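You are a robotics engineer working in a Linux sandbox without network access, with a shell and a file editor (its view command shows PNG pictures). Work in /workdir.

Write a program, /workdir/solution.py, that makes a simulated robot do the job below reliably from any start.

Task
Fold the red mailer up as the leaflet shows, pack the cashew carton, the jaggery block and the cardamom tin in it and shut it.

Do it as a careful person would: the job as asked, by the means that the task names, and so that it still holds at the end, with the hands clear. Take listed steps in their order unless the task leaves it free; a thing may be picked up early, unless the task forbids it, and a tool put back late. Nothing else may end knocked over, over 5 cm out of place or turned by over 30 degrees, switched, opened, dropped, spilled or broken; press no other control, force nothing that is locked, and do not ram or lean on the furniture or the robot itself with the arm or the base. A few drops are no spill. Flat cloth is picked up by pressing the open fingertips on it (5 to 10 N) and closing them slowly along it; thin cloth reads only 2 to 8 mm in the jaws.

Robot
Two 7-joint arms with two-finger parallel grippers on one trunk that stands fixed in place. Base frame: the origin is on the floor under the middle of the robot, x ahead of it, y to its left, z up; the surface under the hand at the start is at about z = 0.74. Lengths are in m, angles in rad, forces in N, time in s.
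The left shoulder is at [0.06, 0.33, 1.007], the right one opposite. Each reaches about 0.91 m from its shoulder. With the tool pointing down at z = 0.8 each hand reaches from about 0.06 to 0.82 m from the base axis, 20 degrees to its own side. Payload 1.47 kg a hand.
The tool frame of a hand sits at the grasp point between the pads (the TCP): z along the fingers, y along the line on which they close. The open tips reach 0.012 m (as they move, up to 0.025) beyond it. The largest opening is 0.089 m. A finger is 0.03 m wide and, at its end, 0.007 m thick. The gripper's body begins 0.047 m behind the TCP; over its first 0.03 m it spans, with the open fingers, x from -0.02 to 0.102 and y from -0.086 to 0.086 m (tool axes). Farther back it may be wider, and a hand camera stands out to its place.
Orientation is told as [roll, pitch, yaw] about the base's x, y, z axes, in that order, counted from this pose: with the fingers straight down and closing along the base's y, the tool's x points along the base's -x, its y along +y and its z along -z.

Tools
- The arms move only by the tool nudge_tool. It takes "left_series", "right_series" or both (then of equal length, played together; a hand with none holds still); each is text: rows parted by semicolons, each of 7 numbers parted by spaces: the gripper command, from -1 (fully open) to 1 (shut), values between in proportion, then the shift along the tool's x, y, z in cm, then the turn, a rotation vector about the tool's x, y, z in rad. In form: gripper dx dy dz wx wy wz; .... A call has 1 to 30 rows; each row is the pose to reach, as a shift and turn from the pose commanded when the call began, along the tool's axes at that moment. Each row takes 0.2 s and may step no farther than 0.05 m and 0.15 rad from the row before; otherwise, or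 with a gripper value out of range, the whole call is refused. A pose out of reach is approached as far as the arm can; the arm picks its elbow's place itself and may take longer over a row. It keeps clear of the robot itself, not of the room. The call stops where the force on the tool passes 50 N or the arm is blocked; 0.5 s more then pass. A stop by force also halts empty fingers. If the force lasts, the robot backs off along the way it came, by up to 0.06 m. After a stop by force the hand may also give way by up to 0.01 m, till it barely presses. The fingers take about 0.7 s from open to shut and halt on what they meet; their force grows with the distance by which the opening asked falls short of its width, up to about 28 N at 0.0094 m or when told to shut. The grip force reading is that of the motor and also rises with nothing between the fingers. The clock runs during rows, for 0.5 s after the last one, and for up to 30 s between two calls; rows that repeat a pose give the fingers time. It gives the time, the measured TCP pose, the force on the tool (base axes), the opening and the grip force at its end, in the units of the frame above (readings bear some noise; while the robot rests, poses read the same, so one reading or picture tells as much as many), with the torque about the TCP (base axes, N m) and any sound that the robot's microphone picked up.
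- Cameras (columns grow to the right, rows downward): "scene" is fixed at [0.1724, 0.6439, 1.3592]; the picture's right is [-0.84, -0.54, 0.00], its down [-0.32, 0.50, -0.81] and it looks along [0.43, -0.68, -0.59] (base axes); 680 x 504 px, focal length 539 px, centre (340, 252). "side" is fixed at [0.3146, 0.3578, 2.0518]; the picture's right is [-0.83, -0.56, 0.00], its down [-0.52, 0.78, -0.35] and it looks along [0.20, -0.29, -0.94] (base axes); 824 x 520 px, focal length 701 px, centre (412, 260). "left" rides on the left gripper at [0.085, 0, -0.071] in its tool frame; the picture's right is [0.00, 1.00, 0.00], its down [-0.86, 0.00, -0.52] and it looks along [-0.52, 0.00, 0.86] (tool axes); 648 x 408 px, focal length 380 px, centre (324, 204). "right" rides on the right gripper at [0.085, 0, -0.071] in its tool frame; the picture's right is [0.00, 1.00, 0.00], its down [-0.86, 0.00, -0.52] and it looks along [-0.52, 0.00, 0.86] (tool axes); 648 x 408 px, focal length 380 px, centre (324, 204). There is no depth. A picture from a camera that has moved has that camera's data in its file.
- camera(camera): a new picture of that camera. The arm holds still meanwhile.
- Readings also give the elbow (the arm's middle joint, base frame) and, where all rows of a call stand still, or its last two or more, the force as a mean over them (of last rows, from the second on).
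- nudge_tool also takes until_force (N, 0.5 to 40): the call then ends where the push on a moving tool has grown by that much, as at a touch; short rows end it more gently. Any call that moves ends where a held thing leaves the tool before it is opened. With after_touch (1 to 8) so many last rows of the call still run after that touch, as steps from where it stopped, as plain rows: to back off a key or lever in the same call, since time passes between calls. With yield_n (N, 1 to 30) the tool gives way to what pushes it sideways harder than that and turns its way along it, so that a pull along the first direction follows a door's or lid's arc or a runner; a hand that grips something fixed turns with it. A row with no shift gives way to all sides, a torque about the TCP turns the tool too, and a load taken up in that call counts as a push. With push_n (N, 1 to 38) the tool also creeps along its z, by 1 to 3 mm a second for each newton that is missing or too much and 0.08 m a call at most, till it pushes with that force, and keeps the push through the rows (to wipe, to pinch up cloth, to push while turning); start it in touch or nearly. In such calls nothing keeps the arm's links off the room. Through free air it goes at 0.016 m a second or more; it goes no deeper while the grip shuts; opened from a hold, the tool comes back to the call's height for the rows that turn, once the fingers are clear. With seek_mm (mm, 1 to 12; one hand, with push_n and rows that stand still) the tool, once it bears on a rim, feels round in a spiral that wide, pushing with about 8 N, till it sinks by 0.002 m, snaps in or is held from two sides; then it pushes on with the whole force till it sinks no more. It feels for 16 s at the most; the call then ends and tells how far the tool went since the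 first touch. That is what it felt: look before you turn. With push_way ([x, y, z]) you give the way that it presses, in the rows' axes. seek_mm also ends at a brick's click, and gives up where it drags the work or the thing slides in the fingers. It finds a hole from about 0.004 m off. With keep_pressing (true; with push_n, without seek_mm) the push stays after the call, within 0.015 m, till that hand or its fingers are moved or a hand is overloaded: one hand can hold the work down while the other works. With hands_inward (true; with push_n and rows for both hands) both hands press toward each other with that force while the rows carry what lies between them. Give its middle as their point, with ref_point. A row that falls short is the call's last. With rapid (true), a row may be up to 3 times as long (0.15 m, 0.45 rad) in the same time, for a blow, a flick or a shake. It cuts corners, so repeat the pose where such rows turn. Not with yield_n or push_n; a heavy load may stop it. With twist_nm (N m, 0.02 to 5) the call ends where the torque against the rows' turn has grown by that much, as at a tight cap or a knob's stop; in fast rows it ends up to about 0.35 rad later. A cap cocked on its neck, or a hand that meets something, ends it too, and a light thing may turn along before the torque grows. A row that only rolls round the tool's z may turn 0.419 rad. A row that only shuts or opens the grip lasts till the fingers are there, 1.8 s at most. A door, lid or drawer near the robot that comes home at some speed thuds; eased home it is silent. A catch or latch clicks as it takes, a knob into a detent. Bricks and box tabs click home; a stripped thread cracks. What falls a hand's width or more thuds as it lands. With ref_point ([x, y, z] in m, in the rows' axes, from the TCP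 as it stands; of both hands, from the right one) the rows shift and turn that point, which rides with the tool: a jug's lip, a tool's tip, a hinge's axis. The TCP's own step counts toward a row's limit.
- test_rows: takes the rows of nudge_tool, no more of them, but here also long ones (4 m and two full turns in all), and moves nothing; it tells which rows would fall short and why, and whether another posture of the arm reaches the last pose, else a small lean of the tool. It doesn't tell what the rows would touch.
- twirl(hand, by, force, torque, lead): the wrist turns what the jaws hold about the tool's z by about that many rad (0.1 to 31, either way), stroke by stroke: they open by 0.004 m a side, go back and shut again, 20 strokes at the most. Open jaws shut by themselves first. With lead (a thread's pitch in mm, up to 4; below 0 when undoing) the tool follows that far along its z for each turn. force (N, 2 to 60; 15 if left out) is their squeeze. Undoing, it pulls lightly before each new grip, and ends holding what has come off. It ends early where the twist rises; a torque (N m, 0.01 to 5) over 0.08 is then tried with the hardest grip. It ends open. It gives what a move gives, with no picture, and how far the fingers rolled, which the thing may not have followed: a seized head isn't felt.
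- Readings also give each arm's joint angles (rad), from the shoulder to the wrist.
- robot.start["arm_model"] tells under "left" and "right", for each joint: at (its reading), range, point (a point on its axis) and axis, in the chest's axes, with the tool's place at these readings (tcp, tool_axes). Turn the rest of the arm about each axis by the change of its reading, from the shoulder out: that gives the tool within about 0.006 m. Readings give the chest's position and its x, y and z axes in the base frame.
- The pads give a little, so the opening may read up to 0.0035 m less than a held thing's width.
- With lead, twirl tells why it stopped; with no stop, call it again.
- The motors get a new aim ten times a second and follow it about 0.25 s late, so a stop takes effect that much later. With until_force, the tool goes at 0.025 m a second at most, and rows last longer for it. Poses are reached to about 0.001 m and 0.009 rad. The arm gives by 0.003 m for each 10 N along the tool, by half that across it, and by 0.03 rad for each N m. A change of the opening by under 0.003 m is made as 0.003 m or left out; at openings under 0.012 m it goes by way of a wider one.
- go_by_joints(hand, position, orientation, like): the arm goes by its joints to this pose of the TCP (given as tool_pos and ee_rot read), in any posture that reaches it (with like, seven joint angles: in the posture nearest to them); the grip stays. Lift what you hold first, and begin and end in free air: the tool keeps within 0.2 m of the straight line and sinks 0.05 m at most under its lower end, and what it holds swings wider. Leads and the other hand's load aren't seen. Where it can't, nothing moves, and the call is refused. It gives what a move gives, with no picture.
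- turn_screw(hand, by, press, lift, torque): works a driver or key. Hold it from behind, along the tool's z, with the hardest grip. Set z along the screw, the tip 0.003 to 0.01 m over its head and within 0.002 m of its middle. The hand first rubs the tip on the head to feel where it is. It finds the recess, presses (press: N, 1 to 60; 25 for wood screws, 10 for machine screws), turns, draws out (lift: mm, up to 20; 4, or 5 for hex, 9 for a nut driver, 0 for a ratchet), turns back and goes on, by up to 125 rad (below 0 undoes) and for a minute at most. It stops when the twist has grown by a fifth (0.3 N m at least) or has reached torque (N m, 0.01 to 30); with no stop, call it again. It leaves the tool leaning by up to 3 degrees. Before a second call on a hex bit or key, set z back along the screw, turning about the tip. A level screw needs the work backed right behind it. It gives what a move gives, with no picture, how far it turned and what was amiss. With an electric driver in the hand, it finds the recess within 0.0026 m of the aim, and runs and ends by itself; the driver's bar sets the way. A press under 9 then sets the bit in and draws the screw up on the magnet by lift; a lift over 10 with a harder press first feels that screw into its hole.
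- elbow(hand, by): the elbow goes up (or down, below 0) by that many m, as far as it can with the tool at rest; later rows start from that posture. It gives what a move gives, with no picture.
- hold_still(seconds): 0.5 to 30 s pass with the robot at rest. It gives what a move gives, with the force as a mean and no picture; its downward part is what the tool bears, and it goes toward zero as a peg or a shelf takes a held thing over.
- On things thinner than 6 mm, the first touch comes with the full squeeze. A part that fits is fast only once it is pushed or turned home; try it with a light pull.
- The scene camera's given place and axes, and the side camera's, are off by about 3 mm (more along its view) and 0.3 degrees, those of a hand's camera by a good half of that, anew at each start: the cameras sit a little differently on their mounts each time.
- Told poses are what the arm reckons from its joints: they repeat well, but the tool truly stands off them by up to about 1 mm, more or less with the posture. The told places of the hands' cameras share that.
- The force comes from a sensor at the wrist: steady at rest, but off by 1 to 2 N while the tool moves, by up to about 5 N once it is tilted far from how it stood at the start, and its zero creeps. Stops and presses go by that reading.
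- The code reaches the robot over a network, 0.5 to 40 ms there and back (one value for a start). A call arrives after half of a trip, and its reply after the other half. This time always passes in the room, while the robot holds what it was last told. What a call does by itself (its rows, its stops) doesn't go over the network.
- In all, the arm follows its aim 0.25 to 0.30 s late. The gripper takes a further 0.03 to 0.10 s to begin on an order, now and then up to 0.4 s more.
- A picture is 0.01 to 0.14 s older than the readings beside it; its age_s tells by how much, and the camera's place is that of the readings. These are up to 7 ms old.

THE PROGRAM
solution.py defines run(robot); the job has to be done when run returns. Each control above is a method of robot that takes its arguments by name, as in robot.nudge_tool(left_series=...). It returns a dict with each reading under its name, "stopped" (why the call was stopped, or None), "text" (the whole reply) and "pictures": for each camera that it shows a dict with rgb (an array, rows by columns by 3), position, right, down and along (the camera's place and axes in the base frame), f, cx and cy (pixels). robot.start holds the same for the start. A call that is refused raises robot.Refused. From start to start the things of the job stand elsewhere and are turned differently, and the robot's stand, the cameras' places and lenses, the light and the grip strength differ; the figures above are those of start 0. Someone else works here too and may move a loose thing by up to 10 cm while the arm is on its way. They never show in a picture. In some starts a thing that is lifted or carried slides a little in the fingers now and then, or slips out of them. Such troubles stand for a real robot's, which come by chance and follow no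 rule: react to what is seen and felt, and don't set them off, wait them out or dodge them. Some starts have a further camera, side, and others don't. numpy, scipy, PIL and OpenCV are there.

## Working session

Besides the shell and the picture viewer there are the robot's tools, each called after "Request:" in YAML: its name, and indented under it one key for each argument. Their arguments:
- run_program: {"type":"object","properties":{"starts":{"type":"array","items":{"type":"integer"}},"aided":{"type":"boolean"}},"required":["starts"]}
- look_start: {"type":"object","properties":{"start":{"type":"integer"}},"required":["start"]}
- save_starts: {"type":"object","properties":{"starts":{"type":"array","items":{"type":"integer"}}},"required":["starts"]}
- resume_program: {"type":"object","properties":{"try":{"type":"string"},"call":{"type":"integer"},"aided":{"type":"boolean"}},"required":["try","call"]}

Start 0 reads:
time_s: 0.0
left_tool_pos: [0.481, 0.1072, 1.0251]
left_ee_rot: [0.0, 0.0, 0.0]
left_wrist_force: [0.0, 0.0, 0.0]
left_torque: [0.0, 0.0, 0.0]
left_gripper_width: 0.0887
left_grasp_force: 0.0
left_joint angles: [0.394, -0.007, 0.093, 1.881, 0.0, 1.267, -2.655]
left_elbow: [0.104, 0.3061, 1.2999]
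right_tool_pos: [0.5566, -0.3131, 0.9901]
right_ee_rot: [0.002, 0.0, -0.002]
right_wrist_force: [0.0, 0.0, 0.0]
right_torque: [0.0, 0.0, 0.0]
right_gripper_width: 0.0887
right_grasp_force: 0.1
right_joint angles: [1.885, -0.654, -1.525, 1.843, -0.667, 1.382, -2.623]
right_elbow: [0.1641, -0.482, 1.241]
chest position: [-0.0, 0.0, 1.007]
chest axes: [[1.0, 0.0, 0.0], [0.0, 1.0, 0.0], [0.0, 0.0, 1.0]]
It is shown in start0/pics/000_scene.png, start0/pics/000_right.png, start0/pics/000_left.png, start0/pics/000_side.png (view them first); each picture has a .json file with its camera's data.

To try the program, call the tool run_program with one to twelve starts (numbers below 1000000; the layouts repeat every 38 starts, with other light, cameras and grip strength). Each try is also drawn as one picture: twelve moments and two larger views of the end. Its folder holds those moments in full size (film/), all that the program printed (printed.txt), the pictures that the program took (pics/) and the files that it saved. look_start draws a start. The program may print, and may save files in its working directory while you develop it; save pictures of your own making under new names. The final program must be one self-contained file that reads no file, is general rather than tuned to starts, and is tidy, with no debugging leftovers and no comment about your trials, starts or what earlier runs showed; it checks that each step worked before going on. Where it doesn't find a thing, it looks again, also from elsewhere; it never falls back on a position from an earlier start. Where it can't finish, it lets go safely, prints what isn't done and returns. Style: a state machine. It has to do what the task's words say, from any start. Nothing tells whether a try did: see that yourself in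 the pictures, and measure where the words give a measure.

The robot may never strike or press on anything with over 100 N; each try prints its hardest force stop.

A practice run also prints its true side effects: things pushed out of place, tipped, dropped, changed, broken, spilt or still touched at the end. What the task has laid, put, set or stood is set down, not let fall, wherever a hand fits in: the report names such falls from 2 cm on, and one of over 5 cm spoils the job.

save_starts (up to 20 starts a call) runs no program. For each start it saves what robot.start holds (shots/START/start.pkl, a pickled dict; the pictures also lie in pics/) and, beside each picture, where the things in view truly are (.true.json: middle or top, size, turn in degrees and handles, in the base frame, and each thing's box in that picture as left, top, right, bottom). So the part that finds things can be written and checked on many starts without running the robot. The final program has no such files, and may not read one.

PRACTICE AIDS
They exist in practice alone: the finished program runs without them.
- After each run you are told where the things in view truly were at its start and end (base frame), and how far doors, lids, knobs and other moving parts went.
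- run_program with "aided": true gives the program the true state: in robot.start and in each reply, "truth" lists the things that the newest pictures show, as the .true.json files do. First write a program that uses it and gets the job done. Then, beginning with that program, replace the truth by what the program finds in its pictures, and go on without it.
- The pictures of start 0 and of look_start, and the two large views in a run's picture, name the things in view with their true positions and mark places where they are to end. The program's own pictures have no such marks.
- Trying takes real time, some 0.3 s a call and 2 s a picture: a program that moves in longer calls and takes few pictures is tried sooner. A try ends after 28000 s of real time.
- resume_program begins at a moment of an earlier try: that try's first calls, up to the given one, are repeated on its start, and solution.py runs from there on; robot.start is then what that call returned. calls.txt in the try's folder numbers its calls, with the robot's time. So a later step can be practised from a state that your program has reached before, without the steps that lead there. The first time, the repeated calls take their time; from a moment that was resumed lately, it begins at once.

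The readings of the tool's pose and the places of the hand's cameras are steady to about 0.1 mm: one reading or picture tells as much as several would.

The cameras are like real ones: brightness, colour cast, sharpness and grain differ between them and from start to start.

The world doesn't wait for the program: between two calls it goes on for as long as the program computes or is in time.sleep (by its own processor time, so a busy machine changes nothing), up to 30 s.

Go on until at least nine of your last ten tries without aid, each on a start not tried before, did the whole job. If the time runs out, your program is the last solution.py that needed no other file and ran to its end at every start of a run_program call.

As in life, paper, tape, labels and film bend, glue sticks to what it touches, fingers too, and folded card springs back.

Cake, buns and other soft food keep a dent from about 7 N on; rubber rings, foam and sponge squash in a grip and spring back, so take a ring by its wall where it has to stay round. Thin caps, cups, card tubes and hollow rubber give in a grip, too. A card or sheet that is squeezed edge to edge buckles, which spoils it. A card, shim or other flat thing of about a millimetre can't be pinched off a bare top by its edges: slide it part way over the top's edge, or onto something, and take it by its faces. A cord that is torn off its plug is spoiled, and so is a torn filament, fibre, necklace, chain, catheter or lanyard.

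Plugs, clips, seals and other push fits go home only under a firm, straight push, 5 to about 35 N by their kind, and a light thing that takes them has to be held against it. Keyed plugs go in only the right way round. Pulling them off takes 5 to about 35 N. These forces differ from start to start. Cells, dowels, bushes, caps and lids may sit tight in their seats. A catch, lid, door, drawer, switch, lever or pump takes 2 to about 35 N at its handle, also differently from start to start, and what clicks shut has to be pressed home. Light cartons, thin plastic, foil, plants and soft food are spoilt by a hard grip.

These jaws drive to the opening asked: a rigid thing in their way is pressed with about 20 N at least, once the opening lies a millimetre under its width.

```bash
cd /workdir; ls -laR . | head -50; cat start0/pics/*.json; nproc; free -g; python3 -c "import cv2, numpy, scipy; print(cv2.__version__, numpy.__version__, scipy.__version__)"; python3 --version
```

```text
.:
total 16
drwxr-xr-x  4 agent agent 4096 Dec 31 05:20 .
drwxr-xr-x 22 root  root  4096 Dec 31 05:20 ..
drwxr-xr-x  2 agent agent 4096 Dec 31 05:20 pics
drwxr-xr-x  3 agent agent 4096 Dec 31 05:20 start0

./pics:
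total 8
drwxr-xr-x 2 agent agent 4096 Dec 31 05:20 .
drwxr-xr-x 4 agent agent 4096 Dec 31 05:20 ..

./start0:
total 12
drwxr-xr-x 3 agent agent 4096 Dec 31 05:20 .
drwxr-xr-x 4 agent agent 4096 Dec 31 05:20 ..
drwxr-xr-x 2 agent agent 4096 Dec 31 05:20 pics

./start0/pics:
total 1688
drwxr-xr-x 2 agent agent   4096 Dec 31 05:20 .
drwxr-xr-x 3 agent agent   4096 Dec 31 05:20 ..
-rw-r--r-- 1 agent agent    196 Jan  1  1970 000_left.json
-rw-r--r-- 1 agent agent 318583 Jan  1  1970 000_left.png
-rw-r--r-- 1 agent agent    195 Jan  1  1970 000_right.json
-rw-r--r-- 1 agent agent 312075 Jan  1  1970 000_right.png
-rw-r--r-- 1 agent agent    199 Jan  1  1970 000_scene.json
-rw-r--r-- 1 agent agent 486131 Jan  1  1970 000_scene.png
-rw-r--r-- 1 agent agent    198 Jan  1  1970 000_side.json
-rw-r--r-- 1 agent agent 577553 Jan  1  1970 000_side.png
{"position": [0.3957, 0.107, 1.0956], "right": [0.0007, 1.0, -0.0003], "down": [0.8557, -0.0005, 0.5174], "along": [0.5174, -0.0006, -0.8557], "f": 379.6, "cx": 324.0, "cy": 204.0, "age_s": 0.044}{"position": [0.4714, -0.3127, 1.0619], "right": [0.0022, 1.0, 0.0006], "down": [0.8554, -0.0022, 0.518], "along": [0.518, -0.0006, -0.8554], "f": 379.6, "cx": 324.0, "cy": 204.0, "age_s": 0.025}{"position": [0.1724, 0.6439, 1.3592], "right": [-0.8437, -0.5368, 0.0], "down": [-0.3152, 0.4954, -0.8095], "along": [0.4346, -0.6829, -0.5872], "f": 538.6, "cx": 340.0, "cy": 252.0, "age_s": 0.028}{"position": [0.3146, 0.3578, 2.0518], "right": [-0.8284, -0.5601, 0.0], "down": [-0.5249, 0.7762, -0.3493], "along": [0.1957, -0.2894, -0.937], "f": 701.2, "cx": 412.0, "cy": 260.0, "age_s": 0.046}2
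               total        used        free      shared  buff/cache   available
Mem:               3           0           3           0           0           3
Swap:              0           0           0
4.12.0 2.3.5 1.16.1
Python 3.13.15
```

View /workdir/start0/pics/000_scene.png

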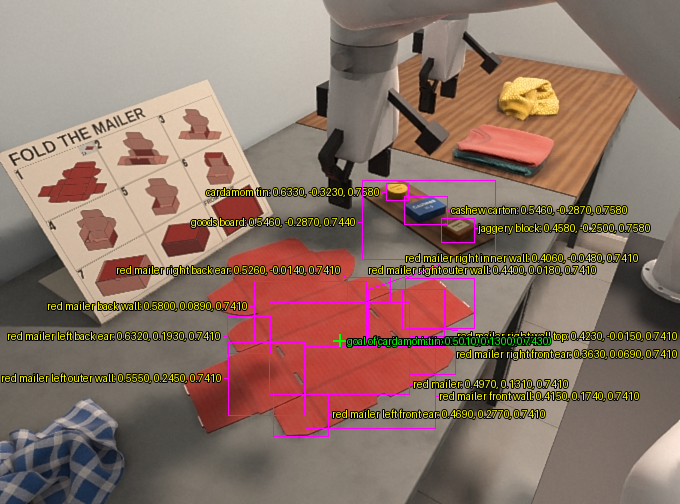

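View /workdir/start0/pics/000_right.png

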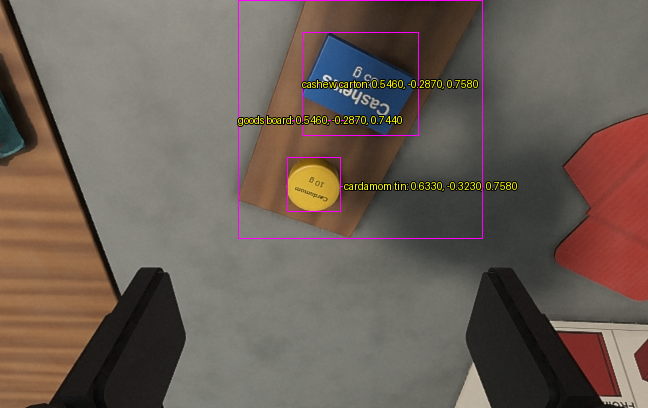

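View /workdir/start0/pics/000_left.png

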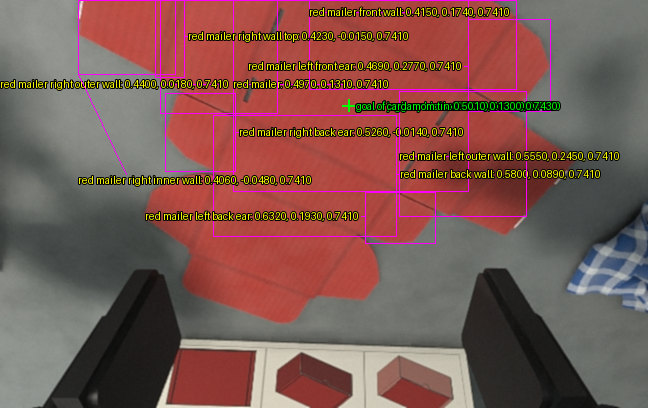

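View /workdir/start0/pics/000_side.png

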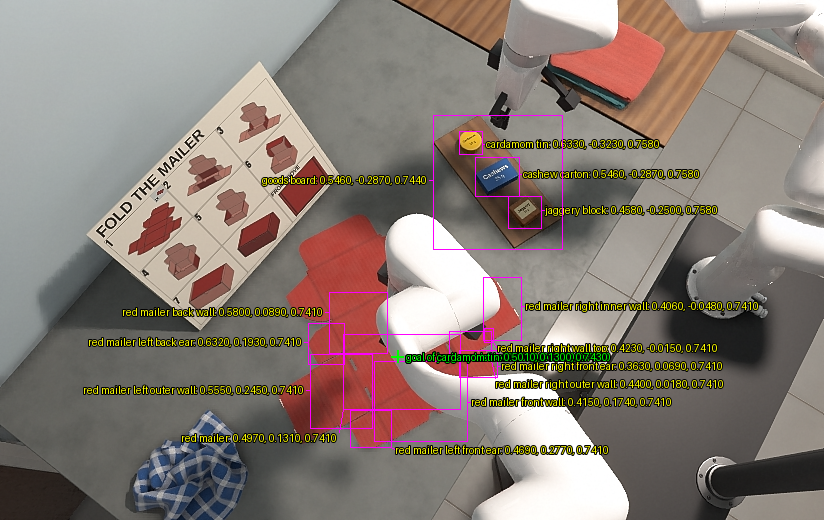

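Request:
save_starts:
  starts: [0,1,2,3,4,5,6,7,8,9,10,11,12,13,14,15,16,17,18,19]

```text
shots/0: start.pkl, pics/000_scene.true.json, pics/000_right.true.json, pics/000_left.true.json, pics/000_side.true.json
shots/1: start.pkl, pics/000_scene.true.json, pics/000_right.true.json, pics/000_left.true.json, pics/000_side.true.json
shots/2: start.pkl, pics/000_scene.true.json, pics/000_right.true.json, pics/000_left.true.json, pics/000_side.true.json
shots/3: start.pkl, pics/000_scene.true.json, pics/000_right.true.json, pics/000_left.true.json, pics/000_side.true.json
shots/4: start.pkl, pics/000_scene.true.json, pics/000_right.true.json, pics/000_left.true.json, pics/000_side.true.json
shots/5: start.pkl, pics/000_scene.true.json, pics/000_right.true.json, pics/000_left.true.json, pics/000_side.true.json
shots/6: start.pkl, pics/000_scene.true.json, pics/000_right.true.json, pics/000_left.true.json, pics/000_side.true.json
shots/7: start.pkl, pics/000_scene.true.json, pics/000_right.true.json, pics/000_left.true.json, pics/000_side.true.json
shots/8: start.pkl, pics/000_scene.true.json, pics/000_right.true.json, pics/000_left.true.json, pics/000_side.true.json
shots/9: start.pkl, pics/000_scene.true.json, pics/000_right.true.json, pics/000_left.true.json, pics/000_side.true.json
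shots/10: start.pkl, pics/000_scene.true.json, pics/000_right.true.json, pics/000_left.true.json, pics/000_side.true.json
shots/11: start.pkl, pics/000_scene.true.json, pics/000_right.true.json, pics/000_left.true.json, pics/000_side.true.json
shots/12: start.pkl, pics/000_scene.true.json, pics/000_right.true.json, pics/000_left.true.json, pics/000_side.true.json
shots/13: start.pkl, pics/000_scene.true.json, pics/000_right.true.json, pics/000_left.true.json, pics/000_side.true.json
shots/14: start.pkl, pics/000_scene.true.json, pics/000_right.true.json, pics/000_left.true.json, pics/000_side.true.json
shots/15: start.pkl, pics/000_scene.true.json, pics/000_right.true.json, pics/000_left.true.json, pics/000_side.true.json
shots/16: start.pkl, pics/000_scene.true.json, pics/000_right.true.json, pics/000_left.true.json, pics/000_side.true.json
shots/17: start.pkl, pics/000_scene.true.json, pics/000_right.true.json, pics/000_left.true.json, pics/000_side.true.json
shots/18: start.pkl, pics/000_scene.true.json, pics/000_right.true.json, pics/000_left.true.json, pics/000_side.true.json
shots/19: start.pkl, pics/000_scene.true.json, pics/000_right.true.json, pics/000_left.true.json, pics/000_side.true.json
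```

Request:
save_starts:
  starts: [20,21,22,23,24,25,26,27,28,29,30,31,32,33,34,35,36,37]

```text
shots/20: start.pkl, pics/000_scene.true.json, pics/000_right.true.json, pics/000_left.true.json, pics/000_side.true.json
shots/21: start.pkl, pics/000_scene.true.json, pics/000_right.true.json, pics/000_left.true.json, pics/000_side.true.json
shots/22: start.pkl, pics/000_scene.true.json, pics/000_right.true.json, pics/000_left.true.json, pics/000_side.true.json
shots/23: start.pkl, pics/000_scene.true.json, pics/000_right.true.json, pics/000_left.true.json, pics/000_side.true.json
shots/24: start.pkl, pics/000_scene.true.json, pics/000_right.true.json, pics/000_left.true.json, pics/000_side.true.json
shots/25: start.pkl, pics/000_scene.true.json, pics/000_right.true.json, pics/000_left.true.json, pics/000_side.true.json
shots/26: start.pkl, pics/000_scene.true.json, pics/000_right.true.json, pics/000_left.true.json, pics/000_side.true.json
shots/27: start.pkl, pics/000_scene.true.json, pics/000_right.true.json, pics/000_left.true.json, pics/000_side.true.json
shots/28: start.pkl, pics/000_scene.true.json, pics/000_right.true.json, pics/000_left.true.json, pics/000_side.true.json
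shots/29: start.pkl, pics/000_scene.true.json, pics/000_right.true.json, pics/000_left.true.json, pics/000_side.true.json
shots/30: start.pkl, pics/000_scene.true.json, pics/000_right.true.json, pics/000_left.true.json, pics/000_side.true.json
shots/31: start.pkl, pics/000_scene.true.json, pics/000_right.true.json, pics/000_left.true.json, pics/000_side.true.json
shots/32: start.pkl, pics/000_scene.true.json, pics/000_right.true.json, pics/000_left.true.json, pics/000_side.true.json
shots/33: start.pkl, pics/000_scene.true.json, pics/000_right.true.json, pics/000_left.true.json, pics/000_side.true.json
shots/34: start.pkl, pics/000_scene.true.json, pics/000_right.true.json, pics/000_left.true.json, pics/000_side.true.json
shots/35: start.pkl, pics/000_scene.true.json, pics/000_right.true.json, pics/000_left.true.json, pics/000_side.true.json
shots/36: start.pkl, pics/000_scene.true.json, pics/000_right.true.json, pics/000_left.true.json, pics/000_side.true.json
shots/37: start.pkl, pics/000_scene.true.json, pics/000_right.true.json, pics/000_left.true.json, pics/000_side.true.json
```

```bash
cd /workdir; ls -R shots/0; cat shots/0/pics/000_scene.true.json | python3 -m json.tool --compact; python3 -c "
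import pickle
d=pickle.load(open('shots/0/start.pkl','rb'))
for k,v in d.items():
    if k!='pictures': print(k,':',v)
print({k:list(v.keys()) for k,v in d['pictures'].items()})
"
```

```text
shots/0:
pics
start.pkl

shots/0/pics:
000_left.json
000_left.png
000_left.true.json
000_right.json
000_right.png
000_right.true.json
000_scene.json
000_scene.png
000_scene.true.json
000_side.json
000_side.png
000_side.true.json
{"time_s":0.0,"things":[{"name":"red mailer","centre":[0.497,0.131,0.741],"size":[0.186,0.118,0.003],"yaw":-117.0,"tilt":0,"foot_top_z":[0.74,0.743],"box":[269,302,409,394]},{"name":"cashew carton","centre":[0.546,-0.287,0.758],"size":[0.075,0.048,0.021],"yaw":-116.0,"tilt":0,"foot_top_z":[0.748,0.769],"box":[404,196,447,224]},{"name":"red mailer inside","top":[0.501,0.13,0.743],"size":[0.142,0.091],"yaw":-117.0},{"name":"jaggery block","centre":[0.458,-0.25,0.758],"size":[0.048,0.048,0.021],"yaw":-109.0,"tilt":0,"foot_top_z":[0.748,0.769],"box":[441,218,474,242]},{"name":"cardamom tin","centre":[0.633,-0.323,0.758],"size":[0.047,0.047,0.02],"yaw":-113.0,"tilt":0,"foot_top_z":[0.748,0.768],"box":[386,183,408,200]},{"name":"goods board","centre":[0.546,-0.287,0.744],"size":[0.12,0.29,0.008],"yaw":-113.0,"tilt":0,"foot_top_z":[0.74,0.748],"box":[362,180,495,259]},{"name":"red mailer front wall","centre":[0.415,0.174,0.741],"moves":"turns","axis":[0.45,0.89,0.0],"pivot":[0.445,0.158,0.741],"now":0.0,"shut_open":[90.0,0.0],"box":[305,346,435,428]},{"name":"red mailer right outer wall","centre":[0.44,0.018,0.741],"moves":"turns","axis":[-0.89,0.45,0.0],"pivot":[0.455,0.048,0.741],"now":-0.0,"shut_open":[90.0,0.0],"box":[368,289,444,346]},{"name":"red mailer back wall","centre":[0.58,0.089,0.741],"moves":"turns","axis":[-0.45,-0.89,0.0],"pivot":[0.55,0.105,0.741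],"now":-0.0,"shut_open":[90.0,0.0],"box":[254,281,366,341]},{"name":"red mailer right front ear","centre":[0.363,0.069,0.741],"handles":[[0.357,0.049,0.741]],"moves":"turns","axis":[-0.89,0.45,0.0],"pivot":[0.373,0.094,0.741],"now":-0.0,"shut_open":[90.0,0.0],"box":[409,336,455,374]},{"name":"red mailer right back ear","centre":[0.526,-0.014,0.741],"handles":[[0.513,-0.03,0.741]],"moves":"turns","axis":[-0.89,0.45,0.0],"pivot":[0.54,0.009,0.741],"now":0.0,"shut_open":[90.0,0.0],"box":[347,277,390,302]},{"name":"red mailer right wall top","centre":[0.423,-0.015,0.741],"moves":"turns","axis":[-0.89,0.45,0.0],"pivot":[0.424,-0.012,0.741],"now":0.0,"shut_open":[90.0,0.0],"box":[402,289,445,329]},{"name":"red mailer left outer wall","centre":[0.555,0.245,0.741],"moves":"turns","axis":[0.89,-0.45,0.0],"pivot":[0.54,0.215,0.741],"now":-0.0,"shut_open":[90.0,0.0],"box":[228,342,304,415]},{"name":"red mailer left front ear","centre":[0.469,0.277,0.741],"handles":[[0.481,0.293,0.741]],"moves":"turns","axis":[0.89,-0.45,0.0],"pivot":[0.455,0.254,0.741],"now":-0.0,"shut_open":[90.0,0.0],"box":[273,394,328,436]},{"name":"red mailer right inner wall","centre":[0.406,-0.048,0.741],"handles":[[0.394,-0.071,0.741]],"moves":"turns","axis":[-0.89,0.45,0.0],"pivot":[0.421,-0.018,0.741],"now":0.0,"shut_open":[90.0,0.0],"box":[405,278,474,328]},{"name":"red mailer left back ear","centre":[0.632,0.193,0.741],"handles":[[0.638,0.213,0.741]],"moves":"turns","axis":[0.89,-0.45,0.0],"pivot":[0.622,0.169,0.741],"now":0.0,"shut_open":[90.0,0.0],"box":[227,316,270,353]}]}
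stopped : None
text : time_s: 0.0
left_tool_pos: [0.481, 0.1072, 1.0251]
left_ee_rot: [0.0, 0.0, 0.0]
left_wrist_force: [0.0, 0.0, 0.0]
left_torque: [0.0, 0.0, 0.0]
left_gripper_width: 0.0887
left_grasp_force: 0.0
left_joint angles: [0.394, -0.007, 0.093, 1.881, 0.0, 1.267, -2.655]
left_elbow: [0.104, 0.3061, 1.2999]
right_tool_pos: [0.5566, -0.3131, 0.9901]
right_ee_rot: [0.002, 0.0, -0.002]
right_wrist_force: [0.0, 0.0, 0.0]
right_torque: [0.0, 0.0, 0.0]
right_gripper_width: 0.0887
right_grasp_force: 0.1
right_joint angles: [1.885, -0.654, -1.525, 1.843, -0.667, 1.382, -2.623]
right_elbow: [0.1641, -0.482, 1.241]
chest position: [-0.0, 0.0, 1.007]
chest axes: [[1.0, 0.0, 0.0], [0.0, 1.0, 0.0], [0.0, 0.0, 1.0]]
time_s : 0.0
left_tool_pos : [0.481, 0.1072, 1.0251]
left_ee_rot : [0.0, 0.0, 0.0]
left_wrist_force : [0.0, 0.0, 0.0]
left_torque : [0.0, 0.0, 0.0]
left_gripper_width : 0.0887
left_grasp_force : 0.0
left_joint angles : [0.394, -0.007, 0.093, 1.881, 0.0, 1.267, -2.655]
left_elbow : [0.104, 0.3061, 1.2999]
right_tool_pos : [0.5566, -0.3131, 0.9901]
right_ee_rot : [0.002, 0.0, -0.002]
right_wrist_force : [0.0, 0.0, 0.0]
right_torque : [0.0, 0.0, 0.0]
right_gripper_width : 0.0887
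right_grasp_force : 0.1
right_joint angles : [1.885, -0.654, -1.525, 1.843, -0.667, 1.382, -2.623]
right_elbow : [0.1641, -0.482, 1.241]
chest position : [-0.0, 0.0, 1.007]
chest axes : [[1.0, 0.0, 0.0], [0.0, 1.0, 0.0], [0.0, 0.0, 1.0]]
arm_model : {'left': {'at': [0.39427, -0.0075, 0.09215, 1.88181, 0.0007, 1.26711, -2.65499], 'range': [[-3.05433, 3.05433], [-2.02458, 2.05949], [-3.05433, 3.05433], [-0.05236, 3.15905], [-3.05433, 3.05433], [-1.65806, 3.10669], [-3.05433, 3.05433]], 'point': [[0.06, 0.33, 0.0], [0.06, 0.33, 0.0], [0.058, 0.3309, 0.293], [0.1044, 0.3063, 0.2934], [0.4138, 0.1427, 0.265], [0.4138, 0.1427, 0.265], [0.481, 0.1072, 0.168]], 'axis': [[0.0, 0.0, -1.0], [0.3841, 0.9233, 0.0], [0.007, -0.0029, -1.0], [0.4675, 0.884, 0.0007], [-0.8437, 0.4459, 0.2988], [0.4673, 0.8841, 0.0], [-0.0002, 0.0001, 1.0]], 'slides': [False, False, False, False, False, False, False], 'tcp': [0.481, 0.1072, 0.0182], 'tool_axes': [[-1.0, -0.0004, -0.0002], [-0.0004, 1.0, -0.0001], [0.0002, -0.0001, -1.0]]}, 'right': {'at': [1.88426, -0.6538, -1.52472, 1.84377, -0.66637, 1.38143, -2.62253], 'range': [[-3.05433, 3.05433], [-2.02458, 2.05949], [-3.05433, 3.05433], [-0.05236, 3.15905], [-3.05433, 3.05433], [-1.65806, 3.10669], [-3.05433, 3.05433]], 'point': [[0.06, -0.33, 0.0], [0.06, -0.33, 0.0], [0.115, -0.4995, 0.2326], [0.1643, -0.4815, 0.234], [0.4902, -0.351, 0.2298], [0.4902, -0.351, 0.2298], [0.5564, -0.3133, 0.1329]], 'axis': [[0.0, 0.0, 1.0], [-0.9512, -0.3084, 0.0], [0.1876, -0.5786, 0.7938], [-0.2884, 0.7401, 0.6076], [0.8536, 0.4861, -0.187], [-0.4948, 0.869, 0.0004], [0.0008, 0.0009, -1.0]], 'slides': [False, False, False, False, False, False, False], 'tcp': [0.5565, -0.3132, -0.0169], 'tool_axes': [[-1.0, 0.0015, -0.0008], [0.0015, 1.0, 0.0009], [0.0008, 0.0009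, -1.0]]}}
{'scene': ['position', 'right', 'down', 'along', 'f', 'cx', 'cy', 'age_s', 'rgb'], 'right': ['position', 'right', 'down', 'along', 'f', 'cx', 'cy', 'age_s', 'rgb'], 'left': ['position', 'right', 'down', 'along', 'f', 'cx', 'cy', 'age_s', 'rgb'], 'side': ['position', 'right', 'down', 'along', 'f', 'cx', 'cy', 'age_s', 'rgb']}
```

```bash
cd /workdir; mkdir -p dev; cat > dev/summ.py <<'E'
import json,glob,pickle,numpy as np
def truth(s):
    T={}
    for f in sorted(glob.glob(f'/workdir/shots/{s}/pics/*.true.json')):
        for t in json.load(open(f))['things']:
            T[t['name']]=t
    return T
if __name__=='__main__':
  for s in range(38):
    T=truth(s); d=pickle.load(open(f'shots/{s}/start.pkl','rb'))
    m=T['red mailer']
    print(s,m['centre'],m['size'],m['yaw'],'|',*[ (T[n]['centre'],T[n]['size'],T[n]['yaw']) if n in T else None for n in ['cashew carton','jaggery block','cardamom tin']],list(d['pictures']))
  names=set()
  for s in range(38): names|=set(truth(s))
  print(names)
E
python3 dev/summ.py
```

```text
0 [0.497, 0.131, 0.741] [0.186, 0.118, 0.003] -117.0 | ([0.546, -0.287, 0.758], [0.075, 0.048, 0.021], -116.0) ([0.458, -0.25, 0.758], [0.048, 0.048, 0.021], -109.0) ([0.633, -0.323, 0.758], [0.047, 0.047, 0.02], -113.0) ['scene', 'right', 'left', 'side']
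1 [0.549, 0.246, 0.741] [0.186, 0.118, 0.003] -88.0 | ([0.618, -0.102, 0.758], [0.075, 0.048, 0.021], -105.0) ([0.525, -0.083, 0.758], [0.048, 0.048, 0.021], -98.0) ([0.711, -0.122, 0.758], [0.047, 0.047, 0.02], -102.0) ['scene', 'right', 'left', 'side']
2 [0.579, 0.258, 0.741] [0.186, 0.118, 0.003] -121.0 | ([0.736, -0.127, 0.758], [0.075, 0.048, 0.021], 66.0) ([0.824, -0.161, 0.758], [0.048, 0.048, 0.021], 73.0) ([0.647, -0.094, 0.758], [0.047, 0.047, 0.02], 69.0) ['scene', 'right', 'left', 'side']
3 [0.572, 0.297, 0.741] [0.186, 0.118, 0.003] -81.0 | ([0.644, -0.183, 0.758], [0.075, 0.048, 0.021], -151.0) ([0.593, -0.102, 0.758], [0.048, 0.048, 0.021], -144.0) ([0.694, -0.264, 0.758], [0.047, 0.047, 0.02], -148.0) ['scene', 'right', 'left', 'side']
4 [0.604, 0.241, 0.741] [0.186, 0.118, 0.003] -49.0 | ([0.692, -0.076, 0.758], [0.075, 0.048, 0.021], 73.0) ([0.784, -0.1, 0.758], [0.048, 0.048, 0.021], 80.0) ([0.6, -0.052, 0.758], [0.047, 0.047, 0.02], 76.0) ['scene', 'right', 'left', 'side']
5 [0.49, 0.022, 0.741] [0.186, 0.118, 0.003] -107.0 | ([0.565, -0.359, 0.758], [0.075, 0.048, 0.021], 44.0) ([0.635, -0.424, 0.758], [0.048, 0.048, 0.021], 51.0) ([0.495, -0.295, 0.758], [0.047, 0.047, 0.02], 47.0) ['scene', 'right', 'left', 'side']
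6 [0.449, 0.205, 0.741] [0.186, 0.118, 0.003] -86.0 | ([0.645, -0.242, 0.758], [0.075, 0.048, 0.021], 166.0) ([0.663, -0.148, 0.758], [0.048, 0.048, 0.021], 173.0) ([0.628, -0.335, 0.758], [0.047, 0.047, 0.02], 169.0) ['scene', 'right', 'left', 'side']
7 [0.459, 0.155, 0.741] [0.186, 0.118, 0.003] -101.0 | ([0.502, -0.255, 0.758], [0.075, 0.048, 0.021], 67.0) ([0.591, -0.288, 0.758], [0.048, 0.048, 0.021], 74.0) ([0.413, -0.222, 0.758], [0.047, 0.047, 0.02], 70.0) ['scene', 'right', 'left', 'side']
8 [0.537, 0.168, 0.741] [0.186, 0.118, 0.003] -70.0 | ([0.575, -0.195, 0.758], [0.075, 0.048, 0.021], -128.0) ([0.498, -0.141, 0.758], [0.048, 0.048, 0.021], -121.0) ([0.653, -0.25, 0.758], [0.047, 0.047, 0.02], -125.0) ['scene', 'right', 'left', 'side']
9 [0.394, 0.206, 0.741] [0.186, 0.118, 0.003] -105.0 | ([0.575, -0.175, 0.758], [0.075, 0.048, 0.021], -96.0) ([0.48, -0.17, 0.758], [0.048, 0.048, 0.021], -89.0) ([0.67, -0.181, 0.758], [0.047, 0.047, 0.02], -93.0) ['scene', 'right', 'left', 'side']
10 [0.433, 0.117, 0.741] [0.186, 0.118, 0.003] -126.0 | ([0.534, -0.223, 0.758], [0.075, 0.048, 0.021], -72.0) ([0.446, -0.257, 0.758], [0.048, 0.048, 0.021], -65.0) ([0.623, -0.189, 0.758], [0.047, 0.047, 0.02], -69.0) ['scene', 'right', 'left', 'side']
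11 [0.511, 0.171, 0.741] [0.186, 0.118, 0.003] -104.0 | ([0.538, -0.137, 0.758], [0.075, 0.048, 0.021], -69.0) ([0.451, -0.176, 0.758], [0.048, 0.048, 0.021], -62.0) ([0.625, -0.098, 0.758], [0.047, 0.047, 0.02], -66.0) ['scene', 'right', 'left', 'side']
12 [0.521, 0.172, 0.741] [0.186, 0.118, 0.003] -111.0 | ([0.573, -0.214, 0.758], [0.075, 0.048, 0.021], 68.0) ([0.663, -0.245, 0.758], [0.048, 0.048, 0.021], 75.0) ([0.483, -0.183, 0.758], [0.047, 0.047, 0.02], 71.0) ['scene', 'right', 'left', 'side']
13 [0.579, 0.25, 0.741] [0.186, 0.118, 0.003] -35.0 | ([0.618, -0.158, 0.758], [0.075, 0.048, 0.021], -80.0) ([0.526, -0.179, 0.758], [0.048, 0.048, 0.021], -73.0) ([0.711, -0.137, 0.758], [0.047, 0.047, 0.02], -77.0) ['scene', 'right', 'left', 'side']
14 [0.511, 0.086, 0.741] [0.186, 0.118, 0.003] -98.0 | ([0.608, -0.342, 0.758], [0.075, 0.048, 0.021], -81.0) ([0.515, -0.361, 0.758], [0.048, 0.048, 0.021], -74.0) ([0.701, -0.323, 0.758], [0.047, 0.047, 0.02], -78.0) ['scene', 'right', 'left', 'side']
15 [0.525, 0.183, 0.741] [0.186, 0.118, 0.003] -116.0 | ([0.679, -0.184, 0.758], [0.075, 0.048, 0.021], 134.0) ([0.743, -0.114, 0.758], [0.048, 0.048, 0.021], 141.0) ([0.615, -0.254, 0.758], [0.047, 0.047, 0.02], 137.0) ['scene', 'right', 'left', 'side']
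16 [0.552, 0.215, 0.741] [0.186, 0.118, 0.003] -97.0 | ([0.683, -0.137, 0.758], [0.075, 0.048, 0.021], -16.0) ([0.662, -0.23, 0.758], [0.048, 0.048, 0.021], -9.0) ([0.704, -0.045, 0.758], [0.047, 0.047, 0.02], -13.0) ['scene', 'right', 'left', 'side']
17 [0.52, 0.193, 0.741] [0.186, 0.118, 0.003] -111.0 | ([0.608, -0.226, 0.758], [0.075, 0.048, 0.021], -97.0) ([0.513, -0.219, 0.758], [0.048, 0.048, 0.021], -90.0) ([0.703, -0.234, 0.758], [0.047, 0.047, 0.02], -94.0) ['scene', 'right', 'left', 'side']
18 [0.506, 0.081, 0.741] [0.186, 0.118, 0.003] -89.0 | ([0.507, -0.341, 0.758], [0.075, 0.048, 0.021], -28.0) ([0.466, -0.427, 0.758], [0.048, 0.048, 0.021], -21.0) ([0.548, -0.255, 0.758], [0.047, 0.047, 0.02], -25.0) ['scene', 'right', 'left', 'side']
19 [0.563, 0.185, 0.741] [0.186, 0.118, 0.003] -89.0 | ([0.741, -0.207, 0.758], [0.075, 0.048, 0.021], -87.0) ([0.647, -0.216, 0.758], [0.048, 0.048, 0.021], -80.0) ([0.836, -0.197, 0.758], [0.047, 0.047, 0.02], -84.0) ['scene', 'right', 'left', 'side']
20 [0.564, 0.195, 0.741] [0.186, 0.118, 0.003] -111.0 | ([0.696, -0.124, 0.758], [0.075, 0.048, 0.021], -79.0) ([0.604, -0.146, 0.758], [0.048, 0.048, 0.021], -72.0) ([0.789, -0.101, 0.758], [0.047, 0.047, 0.02], -76.0) ['scene', 'right', 'left', 'side']
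21 [0.498, 0.155, 0.741] [0.186, 0.118, 0.003] -61.0 | ([0.504, -0.258, 0.758], [0.075, 0.048, 0.021], 32.0) ([0.558, -0.336, 0.758], [0.048, 0.048, 0.021], 39.0) ([0.45, -0.18, 0.758], [0.047, 0.047, 0.02], 35.0) ['scene', 'right', 'left', 'side']
22 [0.461, 0.23, 0.741] [0.186, 0.118, 0.003] -60.0 | ([0.586, -0.196, 0.758], [0.075, 0.048, 0.021], -105.0) ([0.493, -0.177, 0.758], [0.048, 0.048, 0.021], -98.0) ([0.679, -0.215, 0.758], [0.047, 0.047, 0.02], -102.0) ['scene', 'right', 'left', 'side']
23 [0.5, 0.143, 0.741] [0.186, 0.118, 0.003] -86.0 | ([0.589, -0.324, 0.758], [0.075, 0.048, 0.021], 89.0) ([0.684, -0.321, 0.758], [0.048, 0.048, 0.021], 96.0) ([0.494, -0.327, 0.758], [0.047, 0.047, 0.02], 92.0) ['scene', 'right', 'left', 'side']
24 [0.433, 0.244, 0.741] [0.186, 0.118, 0.003] -116.0 | ([0.565, -0.194, 0.758], [0.075, 0.048, 0.021], 65.0) ([0.653, -0.229, 0.758], [0.048, 0.048, 0.021], 72.0) ([0.477, -0.158, 0.758], [0.047, 0.047, 0.02], 68.0) ['scene', 'right', 'left', 'side']
25 [0.456, 0.084, 0.741] [0.186, 0.118, 0.003] -87.0 | ([0.602, -0.29, 0.758], [0.075, 0.048, 0.021], 120.0) ([0.682, -0.239, 0.758], [0.048, 0.048, 0.021], 127.0) ([0.522, -0.342, 0.758], [0.047, 0.047, 0.02], 123.0) ['scene', 'right', 'left', 'side']
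26 [0.506, 0.094, 0.741] [0.186, 0.118, 0.003] -58.0 | ([0.5, -0.273, 0.758], [0.075, 0.048, 0.021], -113.0) ([0.411, -0.241, 0.758], [0.048, 0.048, 0.021], -106.0) ([0.59, -0.306, 0.758], [0.047, 0.047, 0.02], -110.0) ['scene', 'right', 'left', 'side']
27 [0.513, 0.068, 0.741] [0.186, 0.118, 0.003] -95.0 | ([0.553, -0.31, 0.758], [0.075, 0.048, 0.021], -65.0) ([0.469, -0.355, 0.758], [0.048, 0.048, 0.021], -58.0) ([0.637, -0.265, 0.758], [0.047, 0.047, 0.02], -62.0) ['scene', 'right', 'left', 'side']
28 [0.506, 0.232, 0.741] [0.186, 0.118, 0.003] -78.0 | ([0.567, -0.205, 0.758], [0.075, 0.048, 0.021], 126.0) ([0.641, -0.145, 0.758], [0.048, 0.048, 0.021], 133.0) ([0.494, -0.264, 0.758], [0.047, 0.047, 0.02], 129.0) ['scene', 'right', 'left', 'side']
29 [0.503, 0.101, 0.741] [0.186, 0.118, 0.003] -62.0 | ([0.587, -0.31, 0.758], [0.075, 0.048, 0.021], -10.0) ([0.576, -0.404, 0.758], [0.048, 0.048, 0.021], -3.0) ([0.599, -0.215, 0.758], [0.047, 0.047, 0.02], -7.0) ['scene', 'right', 'left', 'side']
30 [0.429, 0.22, 0.741] [0.186, 0.118, 0.003] -97.0 | ([0.483, -0.176, 0.758], [0.075, 0.048, 0.021], -148.0) ([0.429, -0.098, 0.758], [0.048, 0.048, 0.021], -141.0) ([0.537, -0.254, 0.758], [0.047, 0.047, 0.02], -145.0) ['scene', 'right', 'left', 'side']
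31 [0.53, 0.184, 0.741] [0.186, 0.118, 0.003] -72.0 | ([0.607, -0.235, 0.758], [0.075, 0.048, 0.021], 107.0) ([0.696, -0.203, 0.758], [0.048, 0.048, 0.021], 114.0) ([0.517, -0.267, 0.758], [0.047, 0.047, 0.02], 110.0) ['scene', 'right', 'left', 'side']
32 [0.563, 0.244, 0.741] [0.186, 0.118, 0.003] -77.0 | ([0.614, -0.162, 0.758], [0.075, 0.048, 0.021], -31.0) ([0.57, -0.246, 0.758], [0.048, 0.048, 0.021], -24.0) ([0.658, -0.078, 0.758], [0.047, 0.047, 0.02], -28.0) ['scene', 'right', 'left', 'side']
33 [0.453, 0.125, 0.741] [0.186, 0.118, 0.003] -85.0 | ([0.479, -0.294, 0.758], [0.075, 0.048, 0.021], 122.0) ([0.557, -0.24, 0.758], [0.048, 0.048, 0.021], 129.0) ([0.401, -0.348, 0.758], [0.047, 0.047, 0.02], 125.0) ['scene', 'right', 'left', 'side']
34 [0.477, 0.179, 0.741] [0.186, 0.118, 0.003] -17.0 | ([0.581, -0.226, 0.758], [0.075, 0.048, 0.021], 168.0) ([0.595, -0.132, 0.758], [0.048, 0.048, 0.021], 175.0) ([0.567, -0.32, 0.758], [0.047, 0.047, 0.02], 171.0) ['scene', 'right', 'left', 'side']
35 [0.416, 0.125, 0.741] [0.186, 0.118, 0.003] -92.0 | ([0.582, -0.309, 0.758], [0.075, 0.048, 0.021], -177.0) ([0.573, -0.214, 0.758], [0.048, 0.048, 0.021], -170.0) ([0.591, -0.403, 0.758], [0.047, 0.047, 0.02], -174.0) ['scene', 'right', 'left', 'side']
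36 [0.502, 0.13, 0.741] [0.186, 0.118, 0.003] -91.0 | ([0.606, -0.249, 0.758], [0.075, 0.048, 0.021], 29.0) ([0.657, -0.329, 0.758], [0.048, 0.048, 0.021], 36.0) ([0.556, -0.168, 0.758], [0.047, 0.047, 0.02], 32.0) ['scene', 'right', 'left', 'side']
37 [0.522, 0.178, 0.741] [0.186, 0.118, 0.003] -98.0 | ([0.568, -0.247, 0.758], [0.075, 0.048, 0.021], 69.0) ([0.658, -0.277, 0.758], [0.048, 0.048, 0.021], 76.0) ([0.478, -0.218, 0.758], [0.047, 0.047, 0.02], 72.0) ['scene', 'right', 'left', 'side']
{'folded teal t-shirt', 'jaggery block', 'cashew carton', 'red mailer left wall top', 'red mailer', 'red mailer inside', 'folded red t-shirt', 'red mailer tuck flap', 'goods board', 'red mailer right inner wall', 'cardamom tin', 'red mailer left inner wall', 'red mailer left lid wing', 'red mailer back wall', 'red mailer right back ear', 'red mailer lid', 'red mailer right outer wall', 'red mailer left front ear', 'red mailer front wall', 'red mailer right wall top', 'red mailer right lid wing', 'red mailer left outer wall', 'red mailer left back ear', 'red mailer right front ear'}
```

```bash
cd /workdir; cat > dev/mont.py <<'E'
import sys,cv2,numpy as np
def mont(files,out,cols,w=480,labels=None):
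    ims=[]
    for i,f in enumerate(files):
        im=cv2.imread(f) if isinstance(f,str) else f
        h=int(w*0.72)
        sc=min(w/im.shape[1],h/im.shape[0])
        im=cv2.resize(im,None,fx=sc,fy=sc,interpolation=cv2.INTER_AREA if sc<1 else cv2.INTER_CUBIC)
        c=np.zeros((h,w,3),np.uint8); c[:im.shape[0],:im.shape[1]]=im[:h,:w]
        cv2.putText(c,labels[i] if labels else (f[-24:] if isinstance(f,str) else str(i)),(3,14),0,0.45,(0,255,255),1)
        ims.append(c)
    while len(ims)%cols: ims.append(np.zeros_like(ims[0]))
    cv2.imwrite(out,np.vstack([np.hstack(ims[i:i+cols]) for i in range(0,len(ims),cols)]))
if __name__=='__main__':
    mont(sys.argv[4:],sys.argv[1],int(sys.argv[2]),int(sys.argv[3]))
E
python3 dev/mont.py /tmp/m.png 4 480 $(for i in $(seq 0 15); do echo shots/$i/pics/000_scene.png; done)
```

```text
(no output)
```

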